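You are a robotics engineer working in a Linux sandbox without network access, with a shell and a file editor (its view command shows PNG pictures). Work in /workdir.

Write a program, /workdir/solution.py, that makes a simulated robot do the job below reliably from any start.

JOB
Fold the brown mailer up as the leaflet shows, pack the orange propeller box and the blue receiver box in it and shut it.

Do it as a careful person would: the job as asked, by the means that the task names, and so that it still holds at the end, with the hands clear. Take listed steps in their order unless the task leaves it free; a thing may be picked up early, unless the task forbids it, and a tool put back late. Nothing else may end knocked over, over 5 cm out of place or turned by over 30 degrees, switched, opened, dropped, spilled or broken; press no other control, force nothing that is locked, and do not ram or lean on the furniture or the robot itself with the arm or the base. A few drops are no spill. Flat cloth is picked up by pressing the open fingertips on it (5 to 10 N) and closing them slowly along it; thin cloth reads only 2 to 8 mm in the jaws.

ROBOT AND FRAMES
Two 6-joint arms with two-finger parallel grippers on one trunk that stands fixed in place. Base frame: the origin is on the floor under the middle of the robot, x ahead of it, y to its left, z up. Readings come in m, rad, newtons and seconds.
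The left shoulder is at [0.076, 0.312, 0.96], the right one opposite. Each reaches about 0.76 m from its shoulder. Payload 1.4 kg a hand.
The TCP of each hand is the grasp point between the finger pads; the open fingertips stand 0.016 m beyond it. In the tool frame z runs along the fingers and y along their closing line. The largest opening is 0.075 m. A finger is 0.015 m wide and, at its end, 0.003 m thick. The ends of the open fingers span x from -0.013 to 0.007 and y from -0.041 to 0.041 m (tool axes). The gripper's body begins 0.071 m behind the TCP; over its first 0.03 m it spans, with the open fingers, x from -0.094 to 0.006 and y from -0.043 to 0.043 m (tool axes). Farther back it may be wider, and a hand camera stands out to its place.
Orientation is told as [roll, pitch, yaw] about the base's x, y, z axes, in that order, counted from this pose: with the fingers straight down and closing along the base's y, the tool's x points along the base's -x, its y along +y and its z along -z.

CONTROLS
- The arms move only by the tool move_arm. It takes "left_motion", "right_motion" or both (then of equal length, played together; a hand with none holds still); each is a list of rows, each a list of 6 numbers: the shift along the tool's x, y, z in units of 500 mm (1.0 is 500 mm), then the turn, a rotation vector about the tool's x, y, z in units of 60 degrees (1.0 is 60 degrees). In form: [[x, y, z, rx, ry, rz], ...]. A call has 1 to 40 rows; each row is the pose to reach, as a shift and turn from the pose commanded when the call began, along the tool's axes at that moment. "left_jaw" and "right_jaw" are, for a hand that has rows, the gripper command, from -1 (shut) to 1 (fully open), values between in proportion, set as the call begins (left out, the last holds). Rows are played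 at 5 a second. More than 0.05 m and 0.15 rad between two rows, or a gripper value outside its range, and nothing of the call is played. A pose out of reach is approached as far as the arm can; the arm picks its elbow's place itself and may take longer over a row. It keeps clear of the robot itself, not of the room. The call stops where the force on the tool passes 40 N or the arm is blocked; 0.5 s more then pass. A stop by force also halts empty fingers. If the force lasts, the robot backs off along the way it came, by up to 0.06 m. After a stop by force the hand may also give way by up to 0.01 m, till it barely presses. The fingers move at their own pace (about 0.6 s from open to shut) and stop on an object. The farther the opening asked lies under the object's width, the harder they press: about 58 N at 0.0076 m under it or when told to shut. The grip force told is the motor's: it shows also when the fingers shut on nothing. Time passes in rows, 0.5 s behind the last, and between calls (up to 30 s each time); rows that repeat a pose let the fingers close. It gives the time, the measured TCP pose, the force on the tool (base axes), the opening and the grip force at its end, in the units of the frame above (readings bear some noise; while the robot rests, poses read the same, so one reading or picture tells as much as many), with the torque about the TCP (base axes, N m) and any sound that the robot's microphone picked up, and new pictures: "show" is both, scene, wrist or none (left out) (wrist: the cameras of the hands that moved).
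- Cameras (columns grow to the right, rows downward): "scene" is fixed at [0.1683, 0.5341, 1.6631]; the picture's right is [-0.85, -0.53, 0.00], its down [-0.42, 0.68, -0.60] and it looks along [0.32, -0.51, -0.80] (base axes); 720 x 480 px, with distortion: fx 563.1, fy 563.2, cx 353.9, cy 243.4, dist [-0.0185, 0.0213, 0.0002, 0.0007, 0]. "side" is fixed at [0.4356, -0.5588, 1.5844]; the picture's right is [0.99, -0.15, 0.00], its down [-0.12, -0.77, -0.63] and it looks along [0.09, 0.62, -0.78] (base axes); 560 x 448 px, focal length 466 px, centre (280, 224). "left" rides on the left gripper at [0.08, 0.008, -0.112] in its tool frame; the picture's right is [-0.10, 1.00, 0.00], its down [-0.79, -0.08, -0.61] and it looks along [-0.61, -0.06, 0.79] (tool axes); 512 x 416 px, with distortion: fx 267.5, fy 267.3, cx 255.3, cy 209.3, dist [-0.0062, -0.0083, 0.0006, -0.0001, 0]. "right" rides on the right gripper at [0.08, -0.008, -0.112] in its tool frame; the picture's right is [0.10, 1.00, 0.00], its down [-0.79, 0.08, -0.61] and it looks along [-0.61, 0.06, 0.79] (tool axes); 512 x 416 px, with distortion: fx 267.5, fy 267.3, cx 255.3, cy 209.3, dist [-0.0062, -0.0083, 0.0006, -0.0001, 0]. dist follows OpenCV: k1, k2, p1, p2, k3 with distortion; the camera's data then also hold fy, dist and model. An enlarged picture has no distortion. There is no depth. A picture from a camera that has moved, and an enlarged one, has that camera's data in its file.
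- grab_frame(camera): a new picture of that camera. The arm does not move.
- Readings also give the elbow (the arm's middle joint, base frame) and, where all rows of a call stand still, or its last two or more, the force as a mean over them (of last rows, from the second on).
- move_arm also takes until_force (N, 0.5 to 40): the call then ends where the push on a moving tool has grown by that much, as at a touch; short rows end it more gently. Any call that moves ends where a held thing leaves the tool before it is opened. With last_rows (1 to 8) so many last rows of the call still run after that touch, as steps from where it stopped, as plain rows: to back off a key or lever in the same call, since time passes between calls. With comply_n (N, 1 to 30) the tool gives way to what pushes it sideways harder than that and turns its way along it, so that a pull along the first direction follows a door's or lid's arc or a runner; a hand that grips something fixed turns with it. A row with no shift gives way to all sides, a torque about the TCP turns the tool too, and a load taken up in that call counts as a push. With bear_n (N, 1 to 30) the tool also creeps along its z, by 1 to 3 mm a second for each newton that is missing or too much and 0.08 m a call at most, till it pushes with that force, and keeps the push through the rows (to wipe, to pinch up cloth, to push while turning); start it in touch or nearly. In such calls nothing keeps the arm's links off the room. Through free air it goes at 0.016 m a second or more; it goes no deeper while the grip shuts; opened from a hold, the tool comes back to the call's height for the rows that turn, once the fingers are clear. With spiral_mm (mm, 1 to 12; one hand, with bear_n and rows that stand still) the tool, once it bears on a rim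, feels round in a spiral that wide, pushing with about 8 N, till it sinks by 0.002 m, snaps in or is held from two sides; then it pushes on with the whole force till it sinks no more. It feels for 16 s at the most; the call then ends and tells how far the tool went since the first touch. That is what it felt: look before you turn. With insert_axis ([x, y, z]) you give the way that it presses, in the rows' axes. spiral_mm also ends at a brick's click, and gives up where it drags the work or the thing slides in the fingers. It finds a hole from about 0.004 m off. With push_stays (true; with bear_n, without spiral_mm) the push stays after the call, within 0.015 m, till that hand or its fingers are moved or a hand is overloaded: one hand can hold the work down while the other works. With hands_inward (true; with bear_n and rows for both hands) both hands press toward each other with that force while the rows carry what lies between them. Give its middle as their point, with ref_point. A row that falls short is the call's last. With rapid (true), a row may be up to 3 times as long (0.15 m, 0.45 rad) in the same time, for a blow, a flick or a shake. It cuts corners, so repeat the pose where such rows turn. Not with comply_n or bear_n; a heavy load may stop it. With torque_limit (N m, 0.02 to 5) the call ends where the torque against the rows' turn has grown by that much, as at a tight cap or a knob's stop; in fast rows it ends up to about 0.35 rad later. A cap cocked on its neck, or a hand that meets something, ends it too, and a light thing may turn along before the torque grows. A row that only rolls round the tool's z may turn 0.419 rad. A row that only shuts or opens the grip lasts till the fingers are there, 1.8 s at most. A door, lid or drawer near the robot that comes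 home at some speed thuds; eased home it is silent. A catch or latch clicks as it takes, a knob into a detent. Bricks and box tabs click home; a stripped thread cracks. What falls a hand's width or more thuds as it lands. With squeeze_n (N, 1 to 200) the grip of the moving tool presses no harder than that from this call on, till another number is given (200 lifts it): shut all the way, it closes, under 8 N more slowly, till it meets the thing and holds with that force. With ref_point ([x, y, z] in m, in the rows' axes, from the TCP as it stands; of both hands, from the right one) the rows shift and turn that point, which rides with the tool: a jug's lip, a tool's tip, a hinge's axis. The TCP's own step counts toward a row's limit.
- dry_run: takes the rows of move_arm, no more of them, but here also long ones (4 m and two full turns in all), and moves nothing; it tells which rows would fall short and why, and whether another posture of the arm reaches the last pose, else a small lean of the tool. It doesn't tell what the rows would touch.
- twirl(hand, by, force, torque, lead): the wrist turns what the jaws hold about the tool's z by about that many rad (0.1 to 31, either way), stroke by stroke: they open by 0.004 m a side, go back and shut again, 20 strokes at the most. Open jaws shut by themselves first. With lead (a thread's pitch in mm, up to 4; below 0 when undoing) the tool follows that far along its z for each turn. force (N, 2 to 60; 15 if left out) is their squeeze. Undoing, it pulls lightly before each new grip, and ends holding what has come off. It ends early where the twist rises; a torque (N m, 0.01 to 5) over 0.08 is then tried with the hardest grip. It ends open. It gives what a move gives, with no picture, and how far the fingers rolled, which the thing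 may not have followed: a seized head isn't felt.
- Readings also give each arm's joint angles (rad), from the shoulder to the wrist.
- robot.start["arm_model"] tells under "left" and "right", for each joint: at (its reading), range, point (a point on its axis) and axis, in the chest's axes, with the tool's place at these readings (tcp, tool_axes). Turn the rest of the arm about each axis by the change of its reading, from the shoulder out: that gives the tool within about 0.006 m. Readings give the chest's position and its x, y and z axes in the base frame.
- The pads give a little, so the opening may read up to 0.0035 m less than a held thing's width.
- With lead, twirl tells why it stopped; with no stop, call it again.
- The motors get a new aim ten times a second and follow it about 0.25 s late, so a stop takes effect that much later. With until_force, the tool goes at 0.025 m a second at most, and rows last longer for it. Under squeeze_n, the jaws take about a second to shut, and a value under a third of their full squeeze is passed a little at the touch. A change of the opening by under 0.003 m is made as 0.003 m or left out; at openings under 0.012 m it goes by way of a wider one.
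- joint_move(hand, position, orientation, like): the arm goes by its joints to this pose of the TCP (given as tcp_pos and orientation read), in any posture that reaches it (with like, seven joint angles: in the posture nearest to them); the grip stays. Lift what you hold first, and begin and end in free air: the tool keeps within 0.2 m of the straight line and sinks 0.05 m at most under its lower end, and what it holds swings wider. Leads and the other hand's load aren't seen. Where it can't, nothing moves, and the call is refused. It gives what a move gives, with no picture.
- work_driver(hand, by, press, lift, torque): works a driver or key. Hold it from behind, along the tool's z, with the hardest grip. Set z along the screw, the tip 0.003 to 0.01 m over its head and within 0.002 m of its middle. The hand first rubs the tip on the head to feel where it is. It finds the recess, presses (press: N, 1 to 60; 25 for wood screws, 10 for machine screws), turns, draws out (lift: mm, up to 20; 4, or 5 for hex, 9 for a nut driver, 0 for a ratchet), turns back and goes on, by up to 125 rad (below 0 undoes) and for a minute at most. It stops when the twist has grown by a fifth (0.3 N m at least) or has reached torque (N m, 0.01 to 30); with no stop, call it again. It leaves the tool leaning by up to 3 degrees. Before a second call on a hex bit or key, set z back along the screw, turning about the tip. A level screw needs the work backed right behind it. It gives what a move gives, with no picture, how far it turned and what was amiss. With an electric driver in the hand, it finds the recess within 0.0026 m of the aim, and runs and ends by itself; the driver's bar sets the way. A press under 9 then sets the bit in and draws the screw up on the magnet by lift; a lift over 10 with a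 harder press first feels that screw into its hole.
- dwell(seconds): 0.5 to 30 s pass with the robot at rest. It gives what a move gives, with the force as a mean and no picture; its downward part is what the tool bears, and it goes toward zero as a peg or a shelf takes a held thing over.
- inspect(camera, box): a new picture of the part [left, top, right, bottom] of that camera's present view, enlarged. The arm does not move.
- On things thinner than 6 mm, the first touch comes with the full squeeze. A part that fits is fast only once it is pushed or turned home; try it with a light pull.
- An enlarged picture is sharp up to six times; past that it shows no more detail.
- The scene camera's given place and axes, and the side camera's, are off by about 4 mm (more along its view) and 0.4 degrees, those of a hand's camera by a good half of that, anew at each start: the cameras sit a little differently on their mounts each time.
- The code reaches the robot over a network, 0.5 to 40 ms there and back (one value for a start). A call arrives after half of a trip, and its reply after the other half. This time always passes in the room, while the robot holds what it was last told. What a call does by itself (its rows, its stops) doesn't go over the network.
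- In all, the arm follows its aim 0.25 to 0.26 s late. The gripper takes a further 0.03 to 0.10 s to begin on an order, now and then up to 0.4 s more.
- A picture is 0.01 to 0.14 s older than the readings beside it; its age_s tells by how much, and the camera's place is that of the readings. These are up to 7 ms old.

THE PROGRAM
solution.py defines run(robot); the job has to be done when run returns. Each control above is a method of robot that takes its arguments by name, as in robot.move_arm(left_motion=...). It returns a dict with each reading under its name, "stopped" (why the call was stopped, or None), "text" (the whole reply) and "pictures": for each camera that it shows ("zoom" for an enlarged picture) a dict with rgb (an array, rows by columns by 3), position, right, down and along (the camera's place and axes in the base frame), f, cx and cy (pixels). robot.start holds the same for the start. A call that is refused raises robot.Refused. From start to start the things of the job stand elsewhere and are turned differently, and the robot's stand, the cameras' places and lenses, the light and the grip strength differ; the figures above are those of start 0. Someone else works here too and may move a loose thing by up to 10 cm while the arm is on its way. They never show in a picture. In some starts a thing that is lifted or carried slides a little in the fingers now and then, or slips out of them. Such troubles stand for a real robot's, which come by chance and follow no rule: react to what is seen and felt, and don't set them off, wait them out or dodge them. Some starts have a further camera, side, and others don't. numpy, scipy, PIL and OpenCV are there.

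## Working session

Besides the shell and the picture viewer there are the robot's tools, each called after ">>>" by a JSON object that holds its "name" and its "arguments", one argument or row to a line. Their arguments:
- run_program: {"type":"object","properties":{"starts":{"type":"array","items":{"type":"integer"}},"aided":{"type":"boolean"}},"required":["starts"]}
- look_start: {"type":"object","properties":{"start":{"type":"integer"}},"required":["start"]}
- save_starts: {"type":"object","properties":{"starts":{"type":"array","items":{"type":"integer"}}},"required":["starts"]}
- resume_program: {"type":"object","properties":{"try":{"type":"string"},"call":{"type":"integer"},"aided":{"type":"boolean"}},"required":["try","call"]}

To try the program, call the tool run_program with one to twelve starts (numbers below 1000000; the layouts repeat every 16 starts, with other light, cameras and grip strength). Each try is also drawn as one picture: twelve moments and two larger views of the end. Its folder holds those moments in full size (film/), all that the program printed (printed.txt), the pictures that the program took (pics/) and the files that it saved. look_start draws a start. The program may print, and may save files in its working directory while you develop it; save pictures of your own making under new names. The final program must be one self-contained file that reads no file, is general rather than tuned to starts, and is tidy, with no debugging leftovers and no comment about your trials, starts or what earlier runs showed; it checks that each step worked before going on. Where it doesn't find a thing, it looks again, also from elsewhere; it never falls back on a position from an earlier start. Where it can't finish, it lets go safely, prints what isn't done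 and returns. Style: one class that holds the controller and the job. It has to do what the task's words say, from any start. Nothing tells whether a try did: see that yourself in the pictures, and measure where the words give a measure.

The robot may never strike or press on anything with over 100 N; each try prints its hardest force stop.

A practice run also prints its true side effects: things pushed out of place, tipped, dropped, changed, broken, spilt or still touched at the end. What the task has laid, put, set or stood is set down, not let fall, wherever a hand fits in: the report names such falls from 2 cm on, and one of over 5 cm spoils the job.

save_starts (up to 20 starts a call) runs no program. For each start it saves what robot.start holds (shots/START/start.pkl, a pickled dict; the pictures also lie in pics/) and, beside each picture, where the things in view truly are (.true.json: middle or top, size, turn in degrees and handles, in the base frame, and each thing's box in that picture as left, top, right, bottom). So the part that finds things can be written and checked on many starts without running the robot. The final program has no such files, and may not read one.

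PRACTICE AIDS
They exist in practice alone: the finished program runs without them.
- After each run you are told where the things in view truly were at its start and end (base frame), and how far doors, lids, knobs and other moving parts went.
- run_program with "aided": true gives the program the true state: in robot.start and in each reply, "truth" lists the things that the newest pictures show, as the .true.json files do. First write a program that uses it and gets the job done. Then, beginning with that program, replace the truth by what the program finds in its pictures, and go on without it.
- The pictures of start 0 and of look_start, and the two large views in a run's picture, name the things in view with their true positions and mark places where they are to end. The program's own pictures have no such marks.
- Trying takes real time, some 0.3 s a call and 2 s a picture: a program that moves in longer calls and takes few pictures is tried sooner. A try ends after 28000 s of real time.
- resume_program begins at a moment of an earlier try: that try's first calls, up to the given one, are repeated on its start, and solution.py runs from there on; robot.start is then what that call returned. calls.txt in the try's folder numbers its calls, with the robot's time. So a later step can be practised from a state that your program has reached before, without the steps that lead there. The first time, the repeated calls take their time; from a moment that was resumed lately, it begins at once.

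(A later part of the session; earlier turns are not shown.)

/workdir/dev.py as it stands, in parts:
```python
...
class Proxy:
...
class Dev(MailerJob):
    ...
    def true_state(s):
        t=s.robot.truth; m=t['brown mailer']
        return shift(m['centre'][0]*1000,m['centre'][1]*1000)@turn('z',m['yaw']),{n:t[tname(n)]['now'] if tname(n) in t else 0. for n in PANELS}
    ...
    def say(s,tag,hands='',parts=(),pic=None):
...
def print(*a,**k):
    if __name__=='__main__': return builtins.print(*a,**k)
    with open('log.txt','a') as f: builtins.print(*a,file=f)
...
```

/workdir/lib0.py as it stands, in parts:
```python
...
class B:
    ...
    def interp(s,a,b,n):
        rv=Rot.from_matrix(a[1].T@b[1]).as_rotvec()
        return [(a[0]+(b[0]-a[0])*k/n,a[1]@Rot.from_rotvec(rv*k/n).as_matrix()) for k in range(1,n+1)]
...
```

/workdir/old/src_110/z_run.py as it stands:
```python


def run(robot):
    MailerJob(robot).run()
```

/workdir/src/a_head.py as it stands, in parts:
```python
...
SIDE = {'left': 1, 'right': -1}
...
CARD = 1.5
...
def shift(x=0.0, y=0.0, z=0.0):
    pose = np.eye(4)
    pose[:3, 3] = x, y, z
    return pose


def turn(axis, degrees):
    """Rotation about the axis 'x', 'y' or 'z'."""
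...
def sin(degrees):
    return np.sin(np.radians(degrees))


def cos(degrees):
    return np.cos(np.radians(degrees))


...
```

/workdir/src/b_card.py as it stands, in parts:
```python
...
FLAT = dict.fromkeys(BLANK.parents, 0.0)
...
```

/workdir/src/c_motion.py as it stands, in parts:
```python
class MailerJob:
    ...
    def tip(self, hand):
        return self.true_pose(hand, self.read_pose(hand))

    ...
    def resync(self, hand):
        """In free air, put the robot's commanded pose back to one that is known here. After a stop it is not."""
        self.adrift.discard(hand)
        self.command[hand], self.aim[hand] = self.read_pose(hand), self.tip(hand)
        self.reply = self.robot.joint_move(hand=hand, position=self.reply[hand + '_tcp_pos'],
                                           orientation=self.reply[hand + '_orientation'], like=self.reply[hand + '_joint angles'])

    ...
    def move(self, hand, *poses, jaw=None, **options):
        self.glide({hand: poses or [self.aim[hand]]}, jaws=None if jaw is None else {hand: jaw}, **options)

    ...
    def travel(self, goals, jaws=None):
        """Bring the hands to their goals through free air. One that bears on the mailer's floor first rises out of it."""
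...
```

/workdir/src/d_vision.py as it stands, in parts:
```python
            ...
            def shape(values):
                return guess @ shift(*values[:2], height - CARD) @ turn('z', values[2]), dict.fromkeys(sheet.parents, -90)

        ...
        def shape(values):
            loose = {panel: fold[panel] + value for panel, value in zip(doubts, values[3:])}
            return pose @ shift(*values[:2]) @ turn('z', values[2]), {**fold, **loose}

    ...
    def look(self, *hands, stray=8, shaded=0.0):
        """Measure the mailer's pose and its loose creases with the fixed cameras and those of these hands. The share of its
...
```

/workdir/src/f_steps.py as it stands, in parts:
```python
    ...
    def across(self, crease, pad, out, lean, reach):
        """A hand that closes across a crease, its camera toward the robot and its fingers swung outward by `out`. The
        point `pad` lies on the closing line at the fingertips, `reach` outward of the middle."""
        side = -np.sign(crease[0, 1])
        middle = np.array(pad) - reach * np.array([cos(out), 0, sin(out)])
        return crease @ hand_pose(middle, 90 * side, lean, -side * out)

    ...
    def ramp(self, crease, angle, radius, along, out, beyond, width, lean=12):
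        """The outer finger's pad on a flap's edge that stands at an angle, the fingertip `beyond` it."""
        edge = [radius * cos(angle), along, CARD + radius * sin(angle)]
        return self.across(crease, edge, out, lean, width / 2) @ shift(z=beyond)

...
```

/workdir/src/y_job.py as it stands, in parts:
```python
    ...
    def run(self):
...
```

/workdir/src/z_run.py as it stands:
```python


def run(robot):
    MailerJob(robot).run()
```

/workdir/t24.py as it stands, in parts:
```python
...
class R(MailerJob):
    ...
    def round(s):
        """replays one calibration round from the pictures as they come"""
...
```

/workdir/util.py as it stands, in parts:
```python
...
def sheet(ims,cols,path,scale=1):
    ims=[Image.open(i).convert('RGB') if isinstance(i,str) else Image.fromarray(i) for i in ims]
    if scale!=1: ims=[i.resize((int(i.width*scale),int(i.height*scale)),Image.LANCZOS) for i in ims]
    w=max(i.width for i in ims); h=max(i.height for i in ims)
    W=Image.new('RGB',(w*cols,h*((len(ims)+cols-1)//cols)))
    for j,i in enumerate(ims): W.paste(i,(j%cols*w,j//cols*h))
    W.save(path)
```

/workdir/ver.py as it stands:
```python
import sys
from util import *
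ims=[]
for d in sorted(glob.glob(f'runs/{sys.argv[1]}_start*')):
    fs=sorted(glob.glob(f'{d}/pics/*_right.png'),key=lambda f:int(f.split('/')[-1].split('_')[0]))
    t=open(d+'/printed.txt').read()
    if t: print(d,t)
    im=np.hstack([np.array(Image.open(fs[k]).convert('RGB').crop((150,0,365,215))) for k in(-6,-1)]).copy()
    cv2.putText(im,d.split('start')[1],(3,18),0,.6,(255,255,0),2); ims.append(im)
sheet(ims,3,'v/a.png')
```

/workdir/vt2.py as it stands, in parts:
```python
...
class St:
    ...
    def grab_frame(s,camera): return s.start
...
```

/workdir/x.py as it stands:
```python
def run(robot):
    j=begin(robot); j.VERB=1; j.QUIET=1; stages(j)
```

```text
truly, parts that move: brown mailer left inner wall turns from 90 (shut) to 0 (open) degrees: -0 at the start, -0.3 to 105 on the way, 84.7 at the end; brown mailer left front ear turns from 90 (shut) to 0 (open) degrees: -0 at the start, -16.1 to 146.8 on the way, 89.4 at the end; brown mailer left wall top turns from 90 (shut) to 0 (open) degrees: -0 at the start, -0.7 to 94.7 on the way, 94.6 at the end; brown mailer left outer wall turns from 90 (shut) to 0 (open) degrees: -0 at the start, -0.2 to 92.4 on the way, 89.5 at the end; brown mailer front wall turns from 90 (shut) to 0 (open) degrees: 0 at the start, 0 to 145.4 on the way, 89.4 at the end; brown mailer left back ear turns from 90 (shut) to 0 (open) degrees: 0 at the start, -17 to 142.2 on the way, 90.1 at the end; brown mailer right inner wall turns from 90 (shut) to 0 (open) degrees: -0 at the start, -0 to 106.7 on the way, 91.9 at the end; brown mailer left lid wing turns from 90 (shut) to 0 (open) degrees: 0 at the start, 0 to 153.5 on the way, 91.1 at the end

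start 195: the program ran to its end; ended at 1388 s after 773 calls; force stops 0; side effects: none; picture: runs/111_start195/film.png
truly, at the start (base frame, m): brown mailer middle [0.299, 0.006, 0.741], turned -110.0 degrees; orange propeller box middle [0.519, 0.227, 0.748], turned 118.0 degrees; brown mailer inside top [0.302, 0.005, 0.742], turned -110.0 degrees; blue receiver box middle [0.32, -0.282, 0.748], turned 29.0 degrees; scrap tray middle [0.369, 0.495, 0.755], turned -90.0 degrees; quadcopter motor middle [0.234, -0.485, 0.754], turned -50.0 degrees; quadcopter motor middle [0.234, -0.42, 0.754], turned 30.0 degrees; yellow flight battery middle [0.309, -0.415, 0.75], turned -78.0 degrees; gold thumb nut middle [0.359, 0.696, 0.768], turned -90.0 degrees; arm middle [0.306, 0.705, 0.763], turned -140.0 degrees; orange propeller middle [0.389, -0.415, 0.768], turned -95.0 degrees; arm middle [0.412, 0.705, 0.763], turned -40.0 degrees; blue propeller middle [0.444, -0.415, 0.768], turned -92.0 degrees; top deck middle [0.359, 0.75, 0.766], turned -90.0 degrees; carbon bottom plate middle [0.359, 0.75, 0.754], turned -90.0 degrees; white aerial middle [0.499, -0.415, 0.79], turned -90.0 degrees
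truly, at the end (base frame, m): brown mailer middle [0.413, -0.022, 0.741], turned -91.0 degrees; orange propeller box middle [0.444, -0.026, 0.75], turned 89.0 degrees; blue receiver box middle [0.401, -0.022, 0.75], turned 89.0 degrees; yellow flight battery middle [0.309, -0.415, 0.75], turned -78.0 degrees; orange propeller middle [0.389, -0.415, 0.768], turned -95.0 degrees; quadcopter motor middle [0.234, -0.42, 0.754], turned 30.0 degrees; blue propeller middle [0.444, -0.415, 0.768], turned -92.0 degrees; quadcopter motor middle [0.234, -0.485, 0.754], turned -50.0 degrees; long peg board middle [0.444, -0.415, 0.755], turned -90.0 degrees; white aerial middle [0.499, -0.415, 0.79], turned -90.0 degrees; scrap tray middle [0.369, 0.495, 0.755], turned -90.0 degrees; brown mailer right wall top middle [0.412, -0.106, 0.798], turned to 88.3 degrees (shut 90.0, open 0.0); brown mailer right outer wall middle [0.412, -0.108, 0.77], turned to 89.5 degrees (shut 90.0, open 0.0); brown mailer right inner wall middle [0.412, -0.103, 0.77], turned to 91.0 degrees (shut 90.0, open 0.0); brown mailer right lid wing middle [0.412, -0.1, 0.775], turned to 89.0 degrees (shut 90.0, open 0.0); brown mailer left wall top middle [0.414, 0.061, 0.798], turned to 89.1 degrees (shut 90.0, open 0.0)
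truly, parts that move: brown mailer left inner wall turns from 90 (shut) to 0 (open) degrees: -0 at the start, -0.6 to 106.5 on the way, 90.2 at the end; brown mailer right inner wall turns from 90 (shut) to 0 (open) degrees: -0 at the start, -0.9 to 107.9 on the way, 91 at the end; brown mailer left wall top turns from 90 (shut) to 0 (open) degrees: -0 at the start, -1.1 to 94 on the way, 89.1 at the end; brown mailer left front ear turns from 90 (shut) to 0 (open) degrees: -0 at the start, -10.1 to 149.7 on the way, 89.4 at the end; brown mailer left outer wall turns from 90 (shut) to 0 (open) degrees: -0 at the start, -0.2 to 92.9 on the way, 89.5 at the end; brown mailer left back ear turns from 90 (shut) to 0 (open) degrees: 0 at the start, -21.9 to 140.3 on the way, 89.5 at the end; brown mailer back wall turns from 90 (shut) to 0 (open) degrees: -0 at the start, -0.3 to 150 on the way, 91.1 at the end; brown mailer left lid wing turns from 90 (shut) to 0 (open) degrees: 0 at the start, 0 to 151.4 on the way, 89.8 at the end

start 197: the program ran to its end; ended at 1275 s after 690 calls; force stops 0; side effects: none; picture: runs/111_start197/film.png
truly, at the start (base frame, m): brown mailer middle [0.447, 0.033, 0.741], turned 57.0 degrees; orange propeller box middle [0.423, 0.302, 0.748], turned -111.0 degrees; brown mailer inside top [0.443, 0.035, 0.742], turned 57.0 degrees; blue receiver box middle [0.594, -0.22, 0.748], turned -137.0 degrees; yellow flight battery middle [0.359, -0.465, 0.75], turned -78.0 degrees; orange propeller middle [0.439, -0.465, 0.768], turned -95.0 degrees; quadcopter motor middle [0.284, -0.535, 0.754], turned -50.0 degrees; quadcopter motor middle [0.284, -0.47, 0.754], turned 30.0 degrees; blue propeller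 middle [0.494, -0.465, 0.768], turned -92.0 degrees; white aerial middle [0.549, -0.465, 0.79], turned -90.0 degrees; long peg board middle [0.494, -0.465, 0.755], turned -90.0 degrees; quadcopter frame middle [0.419, -0.706, 0.76], turned -90.0 degrees; arm middle [0.356, 0.655, 0.763], turned -140.0 degrees; scrap tray middle [0.419, 0.445, 0.755], turned -90.0 degrees; gold thumb nut middle [0.409, 0.646, 0.768], turned -90.0 degrees; top deck middle [0.409, 0.7, 0.766], turned -90.0 degrees
truly, at the end (base frame, m): brown mailer middle [0.409, -0.023, 0.741], turned -93.0 degrees; orange propeller box middle [0.44, -0.022, 0.75], turned -93.0 degrees; brown mailer inside top [0.413, -0.023, 0.742], turned -93.0 degrees; blue receiver box middle [0.397, -0.023, 0.75], turned -93.0 degrees; quadcopter motor middle [0.284, -0.47, 0.754], turned 30.0 degrees; yellow flight battery middle [0.359, -0.465, 0.75], turned -78.0 degrees; scrap tray middle [0.419, 0.445, 0.755], turned -90.0 degrees; orange propeller middle [0.439, -0.465, 0.768], turned -95.0 degrees; quadcopter motor middle [0.284, -0.535, 0.754], turned -50.0 degrees; brown mailer right wall top middle [0.405, -0.106, 0.798], turned to 88.1 degrees (shut 90.0, open 0.0); brown mailer right front ear middle [0.376, -0.104, 0.768], turned to 89.4 degrees (shut 90.0, open 0.0); blue propeller middle [0.494, -0.465, 0.768], turned -92.0 degrees; brown mailer right outer wall middle [0.404, -0.109, 0.77], turned to 89.5 degrees (shut 90.0, open 0.0); brown mailer right inner wall middle [0.405, -0.103, 0.77], turned to 91.1 degrees (shut 90.0, open 0.0); brown mailer right lid wing middle [0.405, -0.1, 0.775], turned to 89.0 degrees (shut 90.0, open 0.0); long peg board middle [0.494, -0.465, 0.755], turned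 -90.0 degrees
truly, parts that move: brown mailer right lid wing turns from 90 (shut) to 0 (open) degrees: 0 at the start, 0 to 149.4 on the way, 89 at the end; brown mailer tuck flap turns from 90 (shut) to 0 (open) degrees: -0 at the start, -0 to 116.3 on the way, 88.1 at the end; brown mailer lid turns from 90 (shut) to 0 (open) degrees: -0 at the start, -60.3 to 91.5 on the way, 91.5 at the end; brown mailer right back ear turns from 90 (shut) to 0 (open) degrees: 0 at the start, -21.9 to 140.3 on the way, 89.4 at the end; brown mailer left inner wall turns from 90 (shut) to 0 (open) degrees: -0 at the start, -0.3 to 107.7 on the way, 91.6 at the end; brown mailer left wall top turns from 90 (shut) to 0 (open) degrees: -0 at the start, -1.6 to 93.8 on the way, 87.7 at the end; brown mailer back wall turns from 90 (shut) to 0 (open) degrees: -0 at the start, -0.2 to 150 on the way, 90.9 at the end; brown mailer left front ear turns from 90 (shut) to 0 (open) degrees: -0 at the start, -11.2 to 149.9 on the way, 89.4 at the end

start 198: the program ran to its end; ended at 770 s after 387 calls; force stops 0; side effects: none; picture: runs/111_start198/film.png
truly, at the start (base frame, m): brown mailer middle [0.424, -0.001, 0.741], turned -61.0 degrees; orange propeller box middle [0.375, 0.277, 0.748], turned 63.0 degrees; brown mailer inside top [0.427, 0.001, 0.742], turned -61.0 degrees; blue receiver box middle [0.571, -0.301, 0.748], turned -44.0 degrees; quadcopter motor middle [0.284, -0.535, 0.754], turned -50.0 degrees; brown mailer left wall top middle [0.353, 0.126, 0.741], turned to -0.0 degrees (shut 90.0, open 0.0); quadcopter motor middle [0.284, -0.47, 0.754], turned 30.0 degrees; yellow flight battery middle [0.359, -0.465, 0.75], turned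 -78.0 degrees; brown mailer left inner wall middle [0.339, 0.152, 0.741], turned to -0.0 degrees (shut 90.0, open 0.0); brown mailer left outer wall middle [0.368, 0.099, 0.741], turned to -0.0 degrees (shut 90.0, open 0.0); brown mailer left front ear middle [0.305, 0.053, 0.741], turned to -0.0 degrees (shut 90.0, open 0.0); orange propeller middle [0.439, -0.465, 0.768], turned -95.0 degrees; brown mailer left back ear middle [0.441, 0.129, 0.741], turned to 0.0 degrees (shut 90.0, open 0.0); blue propeller middle [0.494, -0.465, 0.768], turned -92.0 degrees; brown mailer front wall middle [0.355, -0.04, 0.741], turned to 0.0 degrees (shut 90.0, open 0.0); long peg board middle [0.494, -0.465, 0.755], turned -90.0 degrees
truly, at the end (base frame, m): brown mailer middle [0.422, -0.001, 0.741], turned -89.0 degrees; orange propeller box middle [0.371, 0.304, 0.748], turned 0.0 degrees; brown mailer inside top [0.426, -0.001, 0.742], turned -89.0 degrees; blue receiver box middle [0.571, -0.301, 0.748], turned -44.0 degrees; quadcopter motor middle [0.284, -0.47, 0.754], turned 30.0 degrees; yellow flight battery middle [0.359, -0.465, 0.75], turned -78.0 degrees; orange propeller middle [0.439, -0.465, 0.768], turned -95.0 degrees; scrap tray middle [0.419, 0.445, 0.755], turned -90.0 degrees; brown mailer right inner wall middle [0.425, -0.157, 0.779], turned to 59.8 degrees (shut 90.0, open 0.0); brown mailer left inner wall middle [0.417, 0.174, 0.747], turned to 13.0 degrees (shut 90.0, open 0.0); quadcopter motor middle [0.284, -0.535, 0.754], turned -50.0 degrees; blue propeller middle [0.494, -0.465, 0.768], turned -92.0 degrees; brown mailer right wall top middle [0.425, -0.145, 0.753], turned to -1.5 degrees (shut 90.0, open 0.0); brown mailer left wall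 top middle [0.418, 0.144, 0.741], turned to -0.7 degrees (shut 90.0, open 0.0); long peg board middle [0.494, -0.465, 0.755], turned -90.0 degrees; brown mailer left front ear middle [0.386, 0.082, 0.771], turned to 88.4 degrees (shut 90.0, open 0.0)
truly, parts that move: brown mailer left wall top turns from 90 (shut) to 0 (open) degrees: -0 at the start, -1 to 11.8 on the way, -0.7 at the end; brown mailer left inner wall turns from 90 (shut) to 0 (open) degrees: -0 at the start, -0.4 to 35.3 on the way, 13 at the end; brown mailer left outer wall turns from 90 (shut) to 0 (open) degrees: -0 at the start, -0.2 to 0.2 on the way, 0.2 at the end; brown mailer left front ear turns from 90 (shut) to 0 (open) degrees: -0 at the start, -24.5 to 150.5 on the way, 88.4 at the end; brown mailer left back ear turns from 90 (shut) to 0 (open) degrees: 0 at the start, -22.1 to 139.6 on the way, 81.7 at the end; brown mailer front wall turns from 90 (shut) to 0 (open) degrees: 0 at the start, 0 to 148 on the way, 81 at the end; brown mailer right front ear turns from 90 (shut) to 0 (open) degrees: -0 at the start, -24.5 to 148.5 on the way, 87.2 at the end; brown mailer left lid wing turns from 90 (shut) to 0 (open) degrees: 0 at the start, -0.1 to 0.4 on the way, 0.2 at the end
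Stopped, as the right side wall is not up. Not done: the outer side walls, the inner side walls, packing, room for the tuck flap, the wings, the tuck flap, shutting the lid.
```

```bash
cd /workdir; python ver.py 111; cp v/a.png v/ver111.png; awk '{printf "%s:%s:%s ", $1,$2,substr($4,1,4)} END{print ""}' runs/111_start198/calls.txt | cut -d' ' -f255-400; ls runs/111_start198/pics | tail -60 | tr '\n' ' '; cat pics.py
```

```text
runs/111_start198 Stopped, as the right side wall is not up. Not done: the outer side walls, the inner side walls, packing, room for the tuck flap, the wings, the tuck flap, shutting the lid.

255:475.6:move 256:476.3:move 257:477.1:move 258:478.3:move 259:479.0:move 260:479.7:move 261:480.4:move 262:481.7:move 263:482.9:move 264:483.6:move 265:488.2:dwel 266:489.7:move 267:490.6:move 268:495.2:move 269:495.2:grab 270:495.3:insp 271:501.3:move 272:502.0:move 273:502.7:move 274:503.5:move 275:504.2:move 276:511.1:move 277:511.8:move 278:512.8:move 279:514.0:move 280:514.7:move 281:515.5:move 282:516.2:move 283:516.9:move 284:518.2:move 285:519.9:move 286:524.4:dwel 287:525.9:move 288:526.8:move 289:531.2:move 290:531.2:grab 291:531.3:insp 292:535.4:move 293:539.8:move 294:540.5:move 295:541.2:move 296:542.0:move 297:542.7:move 298:543.4:move 299:544.1:move 300:544.9:move 301:544.9:grab 302:544.9:insp 303:549.5:move 304:555.2:move 305:561.8:dwel 306:565.5:move 307:568.5:move 308:568.5:grab 309:568.5:insp 310:568.5:insp 311:575.2:move 312:580.9:move 313:587.4:dwel 314:591.2:move 315:593.5:move 316:593.5:grab 317:593.6:insp 318:593.6:insp 319:598.4:move 320:601.2:move 321:605.0:move 322:605.7:move 323:606.4:move 324:607.1:move 325:607.9:move 326:608.6:move 327:609.3:move 328:609.3:grab 329:609.4:insp 330:609.4:insp 331:615.2:move 332:621.0:move 333:627.5:dwel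 334:631.2:move 335:634.0:move 336:634.0:grab 337:634.1:insp 338:634.1:insp 339:640.9:move 340:646.7:move 341:653.2:dwel 342:656.9:move 343:659.3:move 344:659.3:grab 345:659.3:insp 346:659.4:insp 347:666.1:move 348:667.5:move 349:674.4:move 350:676.5:move 351:679.5:move 352:683.8:move 353:685.3:move 354:686.9:move 355:690.2:move 356:690.2:grab 357:690.3:insp 358:690.3:insp 359:697.9:move 360:699.3:move 361:706.2:move 362:708.7:move 363:711.6:move 364:716.0:move 365:717.5:move 366:719.0:move 367:722.4:move 368:722.4:grab 369:722.5:insp 370:722.5:insp 371:729.7:move 372:731.0:move 373:738.0:move 374:740.2:move 375:743.1:move 376:747.5:move 377:749.0:move 378:750.5:move 379:753.9:move 380:753.9:grab 381:754.0:insp 382:754.0:insp 383:760.6:move 384:762.5:move 385:763.9:move 386:765.8:move 387:770.5:move 
306_left.json 306_left.png 307_zoom.json 307_zoom.png 328_right.json 328_right.png 329_zoom.json 329_zoom.png 340_left.json 340_left.png 341_zoom.json 341_zoom.png 347_left.json 347_left.png 348_zoom.json 348_zoom.png 349_zoom.json 349_zoom.png 356_left.json 356_left.png 357_zoom.json 357_zoom.png 358_zoom.json 358_zoom.png 369_right.json 369_right.png 370_zoom.json 370_zoom.png 371_zoom.json 371_zoom.png 377_right.json 377_right.png 378_zoom.json 378_zoom.png 379_zoom.json 379_zoom.png 386_right.json 386_right.png 387_zoom.json 387_zoom.png 388_zoom.json 388_zoom.png 399_right.json 399_right.png 400_zoom.json 400_zoom.png 401_zoom.json 401_zoom.png 412_right.json 412_right.png 413_zoom.json 413_zoom.png 414_zoom.json 414_zoom.png 425_right.json 425_right.png 426_zoom.json 426_zoom.png 427_zoom.json 427_zoom.png import sys
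from util import *
d=glob.glob(f'runs/{sys.argv[1]}*')[0]
sel=[glob.glob(f'{d}/pics/{int(n):03d}_*.png')[0] for n in sys.argv[4:]]
px=int(sys.argv[3])
ims=[Image.open(f).convert('RGB') for f in sel]; ims=[np.array(i.resize((px,int(px*i.height/i.width)),Image.LANCZOS)) for i in ims]
sheet(ims,int(sys.argv[2]),'v/a.png')
```

View /workdir/v/ver111.png

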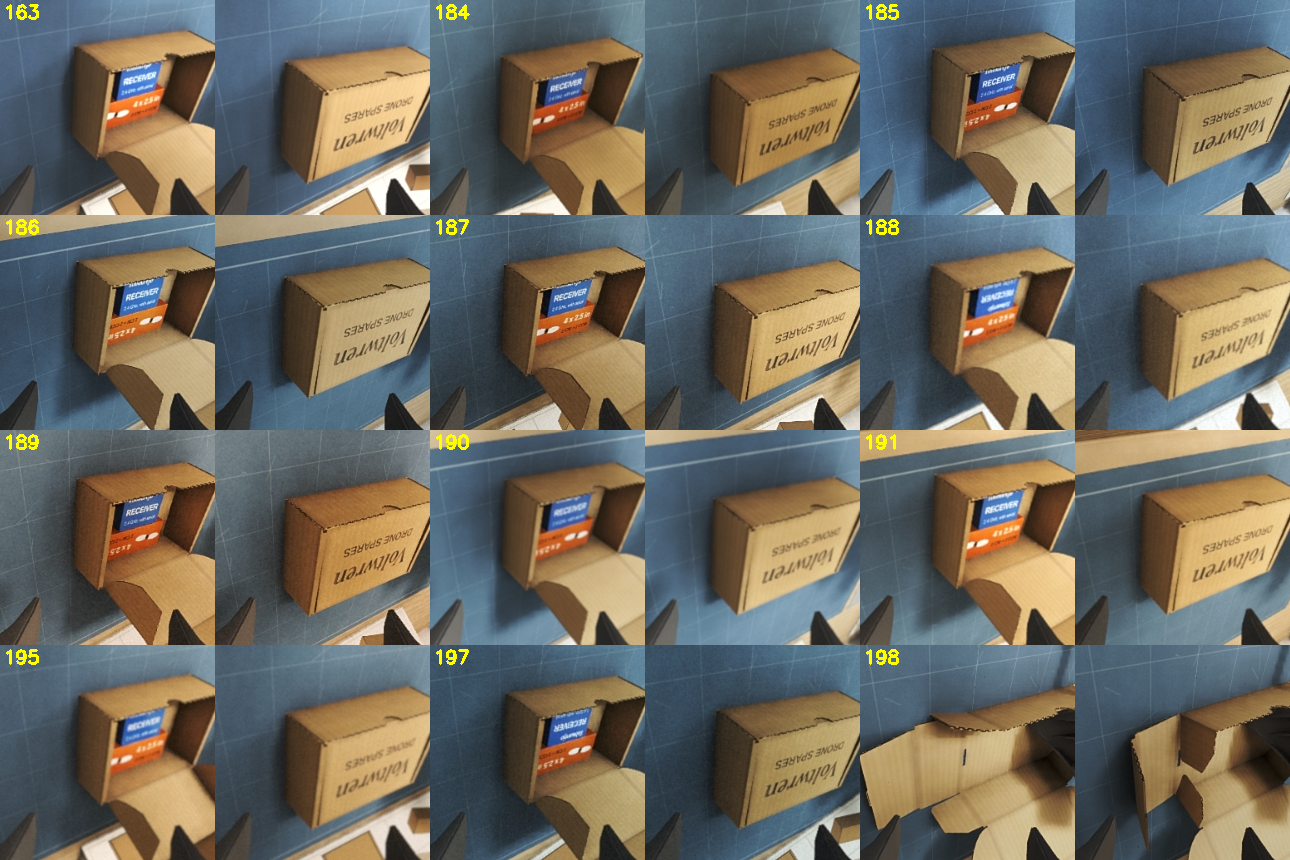

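```bash
cd /workdir && cat > t26.py <<'E'
import cv2,glob,numpy as np
from util import sheet
D='runs/111_start198/pics/'; ims=[]
N=(386,399,412,425)
for n in N:
    im=cv2.imread(glob.glob(D+f'{n}_*.png')[0])[:,:,::-1]; ims.append(cv2.resize(im[20:240,130:350],(375,375),interpolation=cv2.INTER_CUBIC))
for k in (1,2):
  for n in N:
    im=cv2.imread(glob.glob(D+f'{n+k}_*.png')[0])[:,:,::-1]; s=375/max(im.shape); im=cv2.resize(im,None,fx=s,fy=s,interpolation=cv2.INTER_AREA); o=np.zeros((300,375,3),np.uint8); o[:min(300,im.shape[0]),:im.shape[1]]=im[:300]; ims.append(o)
sheet(ims,4,'v/a.png')
E
python t26.py; sed -n '/def play/,/def travel/p' src/c_motion.py | head -150
```

```text
    def play(self, paths, jaws=None, **options):
        """Play a list of true poses for each hand, one a row."""
        count = max(len(path) for path in paths.values())
        paths = {hand: path + path[-1:] * (count - len(path)) for hand, path in paths.items()}
        motions, ends = {}, {}
        for hand, path in paths.items():
            solved = [self.joints_for(hand, pose) for pose in path[:40]]
            if min(slack for _, slack in solved) < -0.04:
                raise InterruptedError(f'the {hand} arm cannot reach')
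            reads = [self.links(hand, joints)[-1] for joints, _ in solved]
            rows = [untwist(inv(self.command[hand] @ shift(z=-16)) @ read @ shift(z=-16)) for read in reads]
            motions[hand + '_motion'] = (rows / np.repeat([500, np.pi / 3], 3)).tolist()
            if jaws and hand in jaws:
                motions[hand + '_jaw'] = float(np.clip(jaws[hand] / 37.5 - 1, -1, 1))
            ends[hand] = reads[-1], path[len(reads) - 1]
        self.reply = self.robot.move_arm(**motions, **options)
        self.clicks += 'click' in self.reply['text']
        stop, played = self.reply['stopped'], 40
        if stop:
            paths, self.adrift = {hand: paths.get(hand, [self.aim[hand]] * count) for hand in SIDE}, set(SIDE)
        for hand in paths:
            self.command[hand], self.aim[hand] = (self.read_pose(hand), self.tip(hand)) if stop else ends[hand]
        if stop:
            if 'left the tool' not in stop:
                raise InterruptedError('a hand has met something')
            played = min(count - 1, int(re.search(r'row (\d+)', stop).group(1)))
            paths = {hand: path[:played] + self.line(self.aim[hand], [path[played]], 20) + path[played + 1:]
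                     for hand, path in paths.items()}
        if played < count:
            self.play({hand: path[played:] for hand, path in paths.items()}, jaws, **options)

    def resync(self, hand):
        """In free air, put the robot's commanded pose back to one that is known here. After a stop it is not."""
        self.adrift.discard(hand)
        self.command[hand], self.aim[hand] = self.read_pose(hand), self.tip(hand)
        self.reply = self.robot.joint_move(hand=hand, position=self.reply[hand + '_tcp_pos'],
                                           orientation=self.reply[hand + '_orientation'], like=self.reply[hand + '_joint angles'])

    def line(self, start, poses, pace):
        """Rows along straight pieces through the poses, at most `pace` mm apart."""
        rows = []
        for end in poses:
            way, swing = end[:3, 3] - start[:3, 3], untwist(inv(start) @ end)[3:]
            count = int(max(np.linalg.norm(way) / pace, np.linalg.norm(swing) / min(0.12, pace / 100)) + 0.999) or 1
            rows += [shift(*way * k) @ start @ twist([0, 0, 0, *swing * k]) for k in np.arange(1, count + 1) / count]
            start = end
        return rows

    def glide(self, ways, pace=20, rest=1, jaws=None, **options):
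        """Move each hand along straight pieces through its poses, then let it rest for some rows."""
        rows = {hand: self.line(self.aim[hand], poses, pace) for hand, poses in ways.items()}
        self.play({hand: path + path[-1:] * rest for hand, path in rows.items()}, jaws, **options)

    def move(self, hand, *poses, jaw=None, **options):
        self.glide({hand: poses or [self.aim[hand]]}, jaws=None if jaw is None else {hand: jaw}, **options)

    def rise(self, hand, height, **options):
        self.move(hand, shift(z=height) @ self.aim[hand], **options)

    def balls(self, hand, pose, width):
        """Centres and radii of balls that cover the hand and the forearm."""
        _, elbow, forearm, *_ = self.links(hand, self.solve(hand, pose)[0])
        half = np.vstack([FINGER_BALLS + [0, width / 2, 0, 0], BODY_BALLS])
        both = np.vstack([half, half * [1, -1, 1, 1]])
        arm = [apply(forearm, [60, 0, -74]), forearm[:3, 3], *apply(elbow, [[-60, 0, z] for z in (180, 120, 60)])]
        return np.vstack([np.c_[apply(pose, both[:, :3]), both[:, 3]], np.c_[arm, [42, 52, 38, 38, 38]]])

    def upper_arm(self, hand, pose):
        shoulder, elbow, *_ = self.links(hand, self.solve(hand, pose)[0])
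        return np.c_[np.linspace(shoulder[:3, 3], elbow[:3, 3], 6), np.full(6, 48)]

    def body_gap(self, hand, pose, balls):
        """How far a hand's balls keep from the robot's own shelf and from its upper arm."""
        shelf = np.maximum(balls[:, 0] - SHELF[0], balls[:, 2] - SHELF[1]) - balls[:, 3]
        return min(shelf.min(), self.apart(balls[:-5], self.upper_arm(hand, pose)))

    def reachable(self, hand, poses):
        """The least slack along the poses; negative also where the hand would come near the robot itself."""
        return min(min(self.joints_for(hand, pose)[1], self.body_gap(hand, pose, self.balls(hand, pose, 20)) / 100 - 0.08)
                   for pose in poses)

    def obstacles(self, hands):
        """Balls that cover the raised card and those hands."""
        card = np.vstack([np.vstack([outline, (outline[::2] + outline.mean(0)) / 2]) for outline in self.outline()])
        card = card[card[:, 2] > 15]
        return np.vstack([np.c_[card, np.full(len(card), 4)], [[0, 0, -999, 0]],
                          *[self.balls(hand, self.aim[hand], self.opening(hand)) for hand in hands]])

    @staticmethod
    def apart(balls, others):
        return (cdist(balls[:, :3], others[:, :3]) - balls[:, 3:] - others[:, 3]).min()

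    def gap(self, hand, pose, width, obstacles):
        balls = self.balls(hand, pose, width)
        leaflet = max(560, self.mat[1, 0] - 65) + 0.5 * balls[:, 2] - balls[:, 0] - balls[:, 3]
        return min(self.apart(balls, obstacles), self.body_gap(hand, pose, balls), (balls[:, 2] - balls[:, 3]).min() - 20,
                   leaflet.min() + 10, self.clutter_gap(balls))

    def clutter_gap(self, balls):
        """How far the balls keep from the low things that lie beside the mat."""
        inward = np.minimum(balls[:, 1] - self.mat[0, 1], self.mat[1, 1] - balls[:, 1])
        return (np.maximum(inward + 60, balls[:, 2] - 45) - balls[:, 3]).min()

    def swing(self, hand, *stops):
        """Poses along straight pieces between the stops, turning the way that the joints allow."""
        for start, end in zip(stops, stops[1:]):
            first, last = self.joints_for(hand, start)[0], self.joints_for(hand, end)[0]
            for k in np.linspace(0, 1, 2 + int(np.abs(last - first).max() / 0.08))[1:-1]:
                pose = self.true_pose(hand, self.links(hand, first + k * (last - first))[-1])
                pose[:3, 3] = start[:3, 3] + k * (end[:3, 3] - start[:3, 3])
                yield pose
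            yield end

    def route(self, hand, goal, width, obstacles):
        """The rows of the freest of several ways to the goal: up, over and down, slowing at the end."""
        def cost(rows):
            slack = min(self.joints_for(hand, pose)[1] for pose in rows)
            nearness = sum(max(0, 30 - self.gap(hand, pose, width, obstacles)) ** 2 / 20 for pose in rows)
            return len(rows) + 1e6 * max(0, -slack) + nearness

        def lifted(pose, height):
            return max((shift(z=k * max(0, height - pose[2, 3])) @ pose for k in (1, 0.6, 0.3, 0)),
                       key=lambda stop: min(0.02, self.joints_for(hand, stop)[1]))

        best = np.inf, None
        for via in ([], [hand_pose([320, self.mailer[1, 3] + 150 * SIDE[hand], 140], 150 * SIDE[hand], 15)], [self.parked(hand)]):
            for height in (70, 110, 150, 200):
                stops = [lifted(pose, height) for pose in (self.aim[hand], *via, goal)]
                rows = self.line(self.aim[hand], [stops[0], *self.swing(hand, *stops), goal], 35)
                best = min(best, (cost(rows), rows), key=lambda choice: choice[0])
            if best[0] < 150:
                break
        return best[1][:-1] + self.line(best[1][-2], [goal], 12)

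    def travel(self, goals, jaws=None):
```

View /workdir/v/a.png

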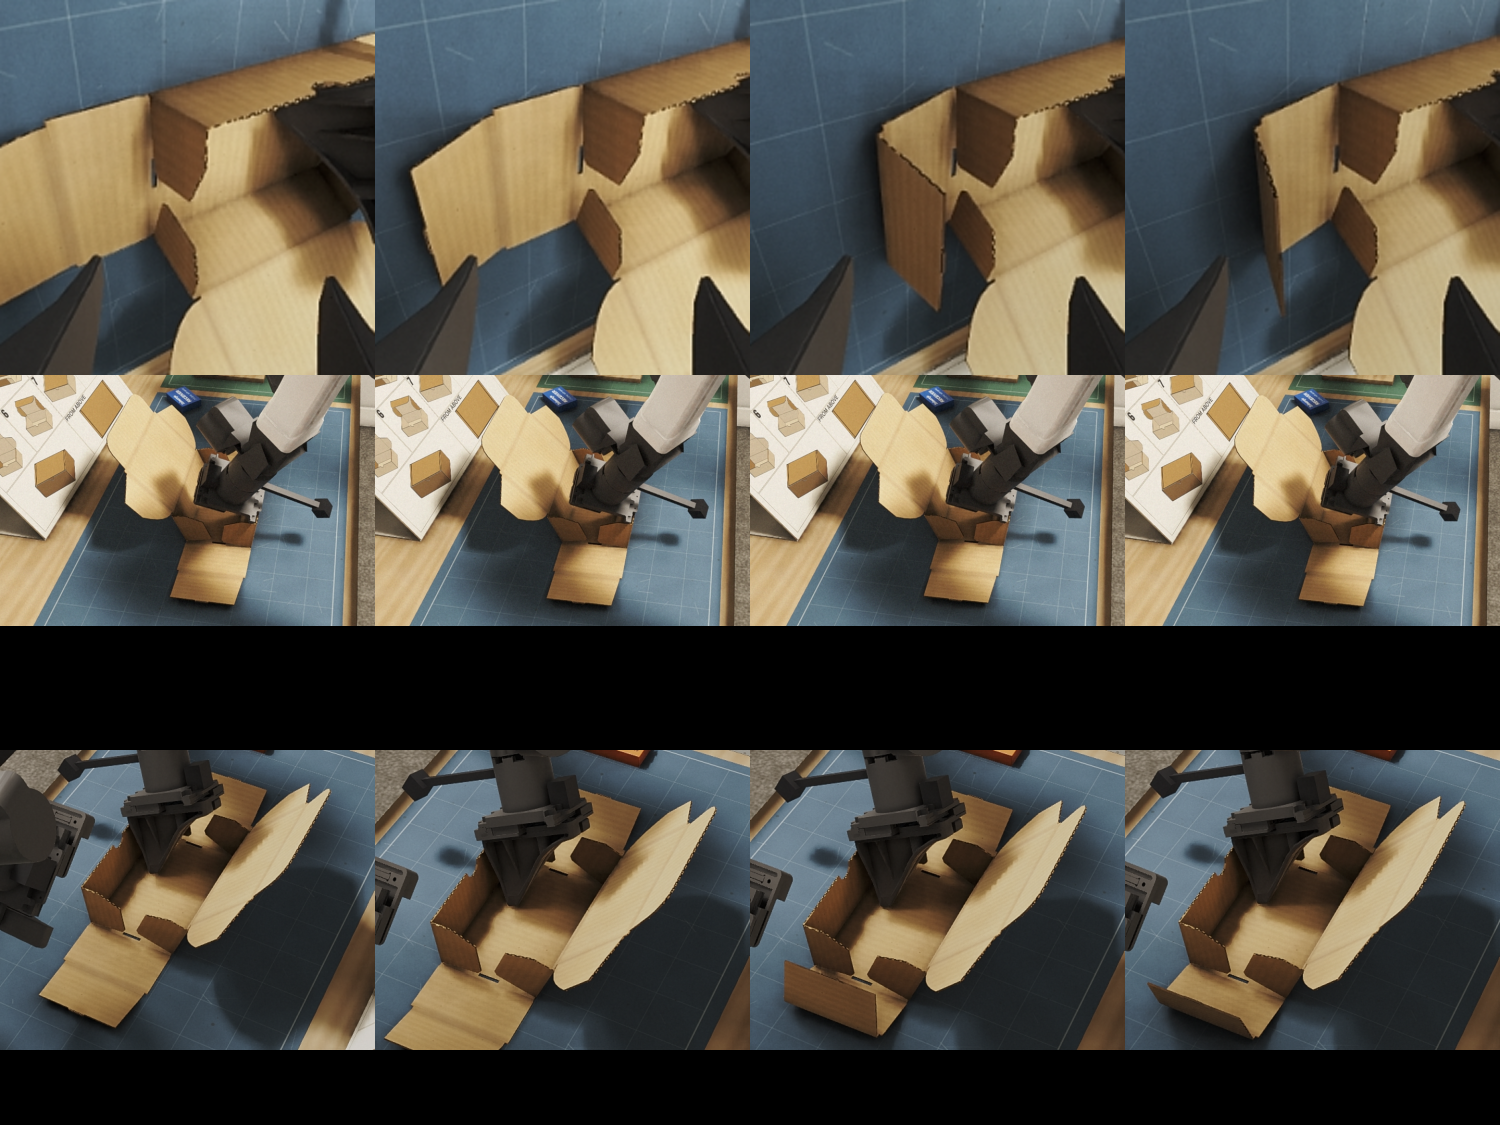

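```bash
cd /workdir && cat mk.py; sed -n '/def let_go/,/^    def [a-z_]*(self.*:$/p' src/c_motion.py | head -30; sed -n '/def press(/,/return/p' src/c_motion.py | head -30; cat > t29.py <<'E'
import sys; run=sys.argv[1]; sys.argv=sys.argv[:1]
exec(open('t24.py').read())
j=R(run); j.round()
json.dump({k:({c:v.tolist() for c,v in getattr(j,k).items()} if k!='mat' else j.mat.tolist()) for k in ('error','skew','cast','mat')},open(f'st_{run[-3:]}.json','w'))
E
python t29.py 111_start198
```

```text
import sys,glob,base64,zlib,pickle,os,re
a=sys.argv[1:]
s=''.join(open(f).read() for f in sorted(glob.glob('src/*.py')) if a and not f.endswith('z_run.py') or not a)
if a:
    ck={}
    for run,name in zip(a[1::2],a[2::2]):
        for d in sorted(glob.glob(f'runs/{run}*')):
            if os.path.exists(f'{d}/ck_{name}.pkl'):
                b=open(f'{d}/ck_{name}.pkl','rb').read(); o=pickle.loads(b)
                t=[float(l.split()[1]) for l in open(f'{d}/calls.txt') if l.split()[0]==str(o['_n'])]
                ck[t[0] if t else o['_reply']['time_s']]=base64.b64encode(zlib.compress(b)).decode(); print('try',os.path.basename(d),'call',o['_n'],t)
    s+='\n'+f'CK={ck!r}\n'+open('dev.py').read()+open(a[0]).read()
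else:
    s=re.sub(r'(?m)^ *(self\.say\(|self\.note\(|P=\[).*\n','',s)
open('solution.py','w').write(s); compile(s,'s','exec')
    def let_go(self):
        for hand in SIDE:
            self.move(hand, self.tip(hand), jaw=min(75, self.opening(hand) + 10), rest=3, squeeze_n=200)
            self.draw_back(hand)
    def press(self, hand, force, depth=28):
        """Lower a hand until it bears on something with that force."""
        def bearing():
            return self.tip(hand)[2, 3] - self.aim[hand][2, 3] > 2.2 or self.push(hand) > 26
mat True [ 220. -324.  632.  348.] blank [418.   4.] -60 0.72
008_zoom:0.72 009_zoom:0.78 017_zoom:0.75 007_left:0.68 011_left:0.68 014_left:0.70 016_left:0.75 020_left:0.72 022_left:0.63 025_left:0.75 027_left:0.68 030_left:0.64 032_left:0.69 035_left:0.67 039_right:0.72 042_right:0.64 044_right:0.70 047_right:0.65 049_right:0.58 052_right:0.61 054_right:0.70 057_right:0.65 059_right:0.68 062_right:0.67 065_right:0.68
cast {'left': '0,0', 'right': '0,0', 'scene': '0,0', 'side': '0,0'} agree 1.0 [11, 11]
008_zoom:2 009_zoom:2 017_zoom:2 007_left:3 011_left:2 014_left:2 016_left:2 020_left:2 022_left:2 025_left:3 027_left:1 030_left:1 032_left:3 035_left:1 039_right:3 042_right:1 044_right:1 047_right:2 049_right:2 052_right:2 054_right:3 057_right:3 059_right:1 062_right:1 065_right:1
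```

```bash
cd /workdir && cat > x0.py <<'E'
def start(robot,ST):
    r=dict(robot.dwell(seconds=.5)); P=Proxy(robot); r['pictures']={c:P.grab_frame(camera=c)['pictures'][c] for c in ('scene','side','left','right')}
    P.start=r; j=Dev(P); j.CHECK=False; j.VERB=1; j.CAM='side'
    for k in ('error','skew','cast'): setattr(j,k,{c:np.array(v) for c,v in ST[k].items()})
    j.mat=np.array(ST['mat']); middle=np.clip(j.mat[:,1].mean(),-90,55)
    j.bench=shift(max(405,j.mat[0,0]+55),middle)@turn('z',-90); j.shutting=shift(400,np.clip(middle,-75,-30))@turn('z',-93)
    j.aim={h:j.tip(h) for h in SIDE}; j.mailer,j.fold=j.true_state(); j.seen_at=j.mailer; j.otherwise=dict(j.fold)
    j.doubt={p:4. for p in list(FLAT)[1:]}
    j.resync('right'); j.look('right'); j.look('right')
    print({n.replace('left ','L').replace('right ','R'):round(v) for n,v in j.true_state()[1].items() if abs(v)>1})
    return j
E
cat > x1.py <<'E'
def run(robot):
    j=self=start(robot,ST); hand='right'
    crease = self.crease(hand + ' outer')
    def under(angle, radius, beyond):
        return self.ramp(crease, angle, radius, 0, np.interp(angle, [5, 40, 70], [-30, -34, -30]), beyond, 36, 20)
    def pinch(outer, slope, reach=0):
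        top = [57 * cos(outer), -8 * crease[0, 1], CARD / 2 + 57 * sin(outer)]
        return self.across(crease, top, slope - 90, 20, reach) @ shift(z=3)
    P=[hand+' '+n for n in ('outer','top','inner')]; Z=((-SIDE[hand]*130,0,40),110)
    self.travel({hand: self.across(crease, [123, 0, 3], -30, 20, 18)}, {hand: 36}); self.say('start','r',P,Z)
    self.move(hand, under(10, 116, 15), pace=5, rest=0); self.say('10','r',P,Z)
    for a in range(15,71,10):
        self.move(hand, under(a, 116, 15), under(a+5, 116, 15), pace=8, rest=0); self.say(a+5,'r',P,Z)
    self.move(hand, pinch(62, 62, 16), pace=8); self.say('p','r',P,Z)
    self.move(hand, pinch(62, 62), jaw=0, pace=4, rest=4, squeeze_n=20); self.say('pinch','r',P,Z)
    builtins.print(open('log.txt').read())
E
(echo "ST=$(cat st_198.json)"; cat x0.py x1.py) > x.py; python mk.py x.py
```

```text
(no output)
```

>>> {"name": "resume_program", "arguments": {
  "try": "111_start198",
  "call": 346,
  "aided": true
}}

```text
start 198: the program ran to its end; ended at 683 s after 33 calls; force stops 0; side effects: spares mailer is still touched; spares mailer right side is still touched; spares mailer right roll is still touched; spares mailer right inner is still touched; picture: runs/112_start198/film.png
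truly, at the start (base frame, m): brown mailer middle [0.424, -0.001, 0.741], turned -61.0 degrees; orange propeller box middle [0.375, 0.277, 0.748], turned 63.0 degrees; brown mailer inside top [0.427, 0.001, 0.742], turned -61.0 degrees; blue receiver box middle [0.571, -0.301, 0.748], turned -44.0 degrees; quadcopter motor middle [0.284, -0.535, 0.754], turned -50.0 degrees; brown mailer left wall top middle [0.353, 0.126, 0.741], turned to -0.0 degrees (shut 90.0, open 0.0); quadcopter motor middle [0.284, -0.47, 0.754], turned 30.0 degrees; yellow flight battery middle [0.359, -0.465, 0.75], turned -78.0 degrees; brown mailer left inner wall middle [0.339, 0.152, 0.741], turned to -0.0 degrees (shut 90.0, open 0.0); brown mailer left outer wall middle [0.368, 0.099, 0.741], turned to -0.0 degrees (shut 90.0, open 0.0); brown mailer left front ear middle [0.305, 0.053, 0.741], turned to -0.0 degrees (shut 90.0, open 0.0); orange propeller middle [0.439, -0.465, 0.768], turned -95.0 degrees; brown mailer left back ear middle [0.441, 0.129, 0.741], turned to 0.0 degrees (shut 90.0, open 0.0); blue propeller middle [0.494, -0.465, 0.768], turned -92.0 degrees; brown mailer front wall middle [0.355, -0.04, 0.741], turned to 0.0 degrees (shut 90.0, open 0.0); long peg board middle [0.494, -0.465, 0.755], turned -90.0 degrees
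truly, at the end (base frame, m): brown mailer middle [0.418, 0.003, 0.741], turned -90.0 degrees; orange propeller box middle [0.371, 0.304, 0.748], turned 0.0 degrees; brown mailer inside top [0.422, 0.003, 0.742], turned -90.0 degrees; blue receiver box middle [0.571, -0.301, 0.748], turned -44.0 degrees; brown mailer right wall top middle [0.419, -0.111, 0.793], turned to -1.2 degrees (shut 90.0, open 0.0); brown mailer right inner wall middle [0.419, -0.125, 0.82], turned to 2.1 degrees (shut 90.0, open 0.0); brown mailer front wall middle [0.363, 0.002, 0.769], turned to 81.1 degrees (shut 90.0, open 0.0); brown mailer right outer wall middle [0.419, -0.097, 0.766], turned to 61.6 degrees (shut 90.0, open 0.0); brown mailer right front ear middle [0.386, -0.082, 0.771], turned to 87.4 degrees (shut 90.0, open 0.0); brown mailer left front ear middle [0.384, 0.086, 0.771], turned to 88.5 degrees (shut 90.0, open 0.0); brown mailer right back ear middle [0.458, -0.081, 0.774], turned to 87.2 degrees (shut 90.0, open 0.0); brown mailer back wall middle [0.479, 0.003, 0.768], turned to 69.7 degrees (shut 90.0, open 0.0); brown mailer left back ear middle [0.457, 0.09, 0.774], turned to 81.9 degrees (shut 90.0, open 0.0); brown mailer left outer wall middle [0.418, 0.117, 0.741], turned to 0.1 degrees (shut 90.0, open 0.0); brown mailer right lid wing middle [0.523, -0.095, 0.833], turned to 0.2 degrees (shut 90.0, open 0.0); brown mailer left wall top middle [0.417, 0.148, 0.741], turned to -0.8 degrees (shut 90.0, open 0.0)
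truly, parts that move: brown mailer left wall top turns from 90 (shut) to 0 (open) degrees: -0 at the start, -1 to 11.8 on the way, -0.8 at the end; brown mailer left inner wall turns from 90 (shut) to 0 (open) degrees: -0 at the start, -0.4 to 35.3 on the way, 12.8 at the end; brown mailer left outer wall turns from 90 (shut) to 0 (open) degrees: -0 at the start, -0.2 to 0.2 on the way, 0.1 at the end; brown mailer left front ear turns from 90 (shut) to 0 (open) degrees: -0 at the start, -24.5 to 150.5 on the way, 88.5 at the end; brown mailer left back ear turns from 90 (shut) to 0 (open) degrees: 0 at the start, -22.1 to 139.6 on the way, 81.9 at the end; brown mailer front wall turns from 90 (shut) to 0 (open) degrees: 0 at the start, 0 to 148 on the way, 81.1 at the end; brown mailer right front ear turns from 90 (shut) to 0 (open) degrees: -0 at the start, -24.5 to 148.5 on the way, 87.4 at the end; brown mailer left lid wing turns from 90 (shut) to 0 (open) degrees: 0 at the start, -0.1 to 0.4 on the way, 0.3 at the end
8 look ici 0.58 [-7.6 -1.1] 0 {'tuck': 9}
11 look ici 0.58 [-7.4 -1. ] 0 {'tuck': 10}
{'front': 81, 'back': 70, 'lid': -20, 'Lfront ear': 88, 'Lback ear': 82, 'Linner': 13, 'Rfront ear': 87, 'Rback ear': 87, 'Rinner': 10}
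14 start r 194,-1,13 e 0,-1,1 F 2,-3,7 w 36 | 0,-2,8 | 7,1,0,0
16 10 r 186,2,14 e 8,-3,-5 F 3,-2,1 w 36 | 0,0,11 | 7,1,0,0
18 20 r 177,3,35 e 5,-2,-4 F 2,1,0 w 36 | 3,8,21 | 7,1,0,0
20 30 r 166,5,55 e 2,0,-3 F 1,0,-1 w 36 | 14,9,22 | 7,1,0,0
22 40 r 155,5,72 e 3,0,-2 F 1,0,0 w 36 | 23,10,22 | 7,1,0,0
24 50 r 140,5,87 e 2,0,-1 F 1,-1,0 w 36 | 35,10,22 | 7,1,0,0
26 60 r 123,5,98 e 2,0,-2 F 2,0,0 w 36 | 47,9,21 | 7,1,0,0
28 70 r 104,5,106 e 1,0,-1 F 2,-2,-1 w 36 | 61,8,19 | 7,1,0,0
30 p r 99,-7,56 e 2,0,0 F 1,0,1 w 36 | 60,0,12 | 7,1,0,0
32 pinch r 113,-7,48 e 2,0,0 F 1,1,2 w 2 | 62,-1,2 | 7,1,0,0
```

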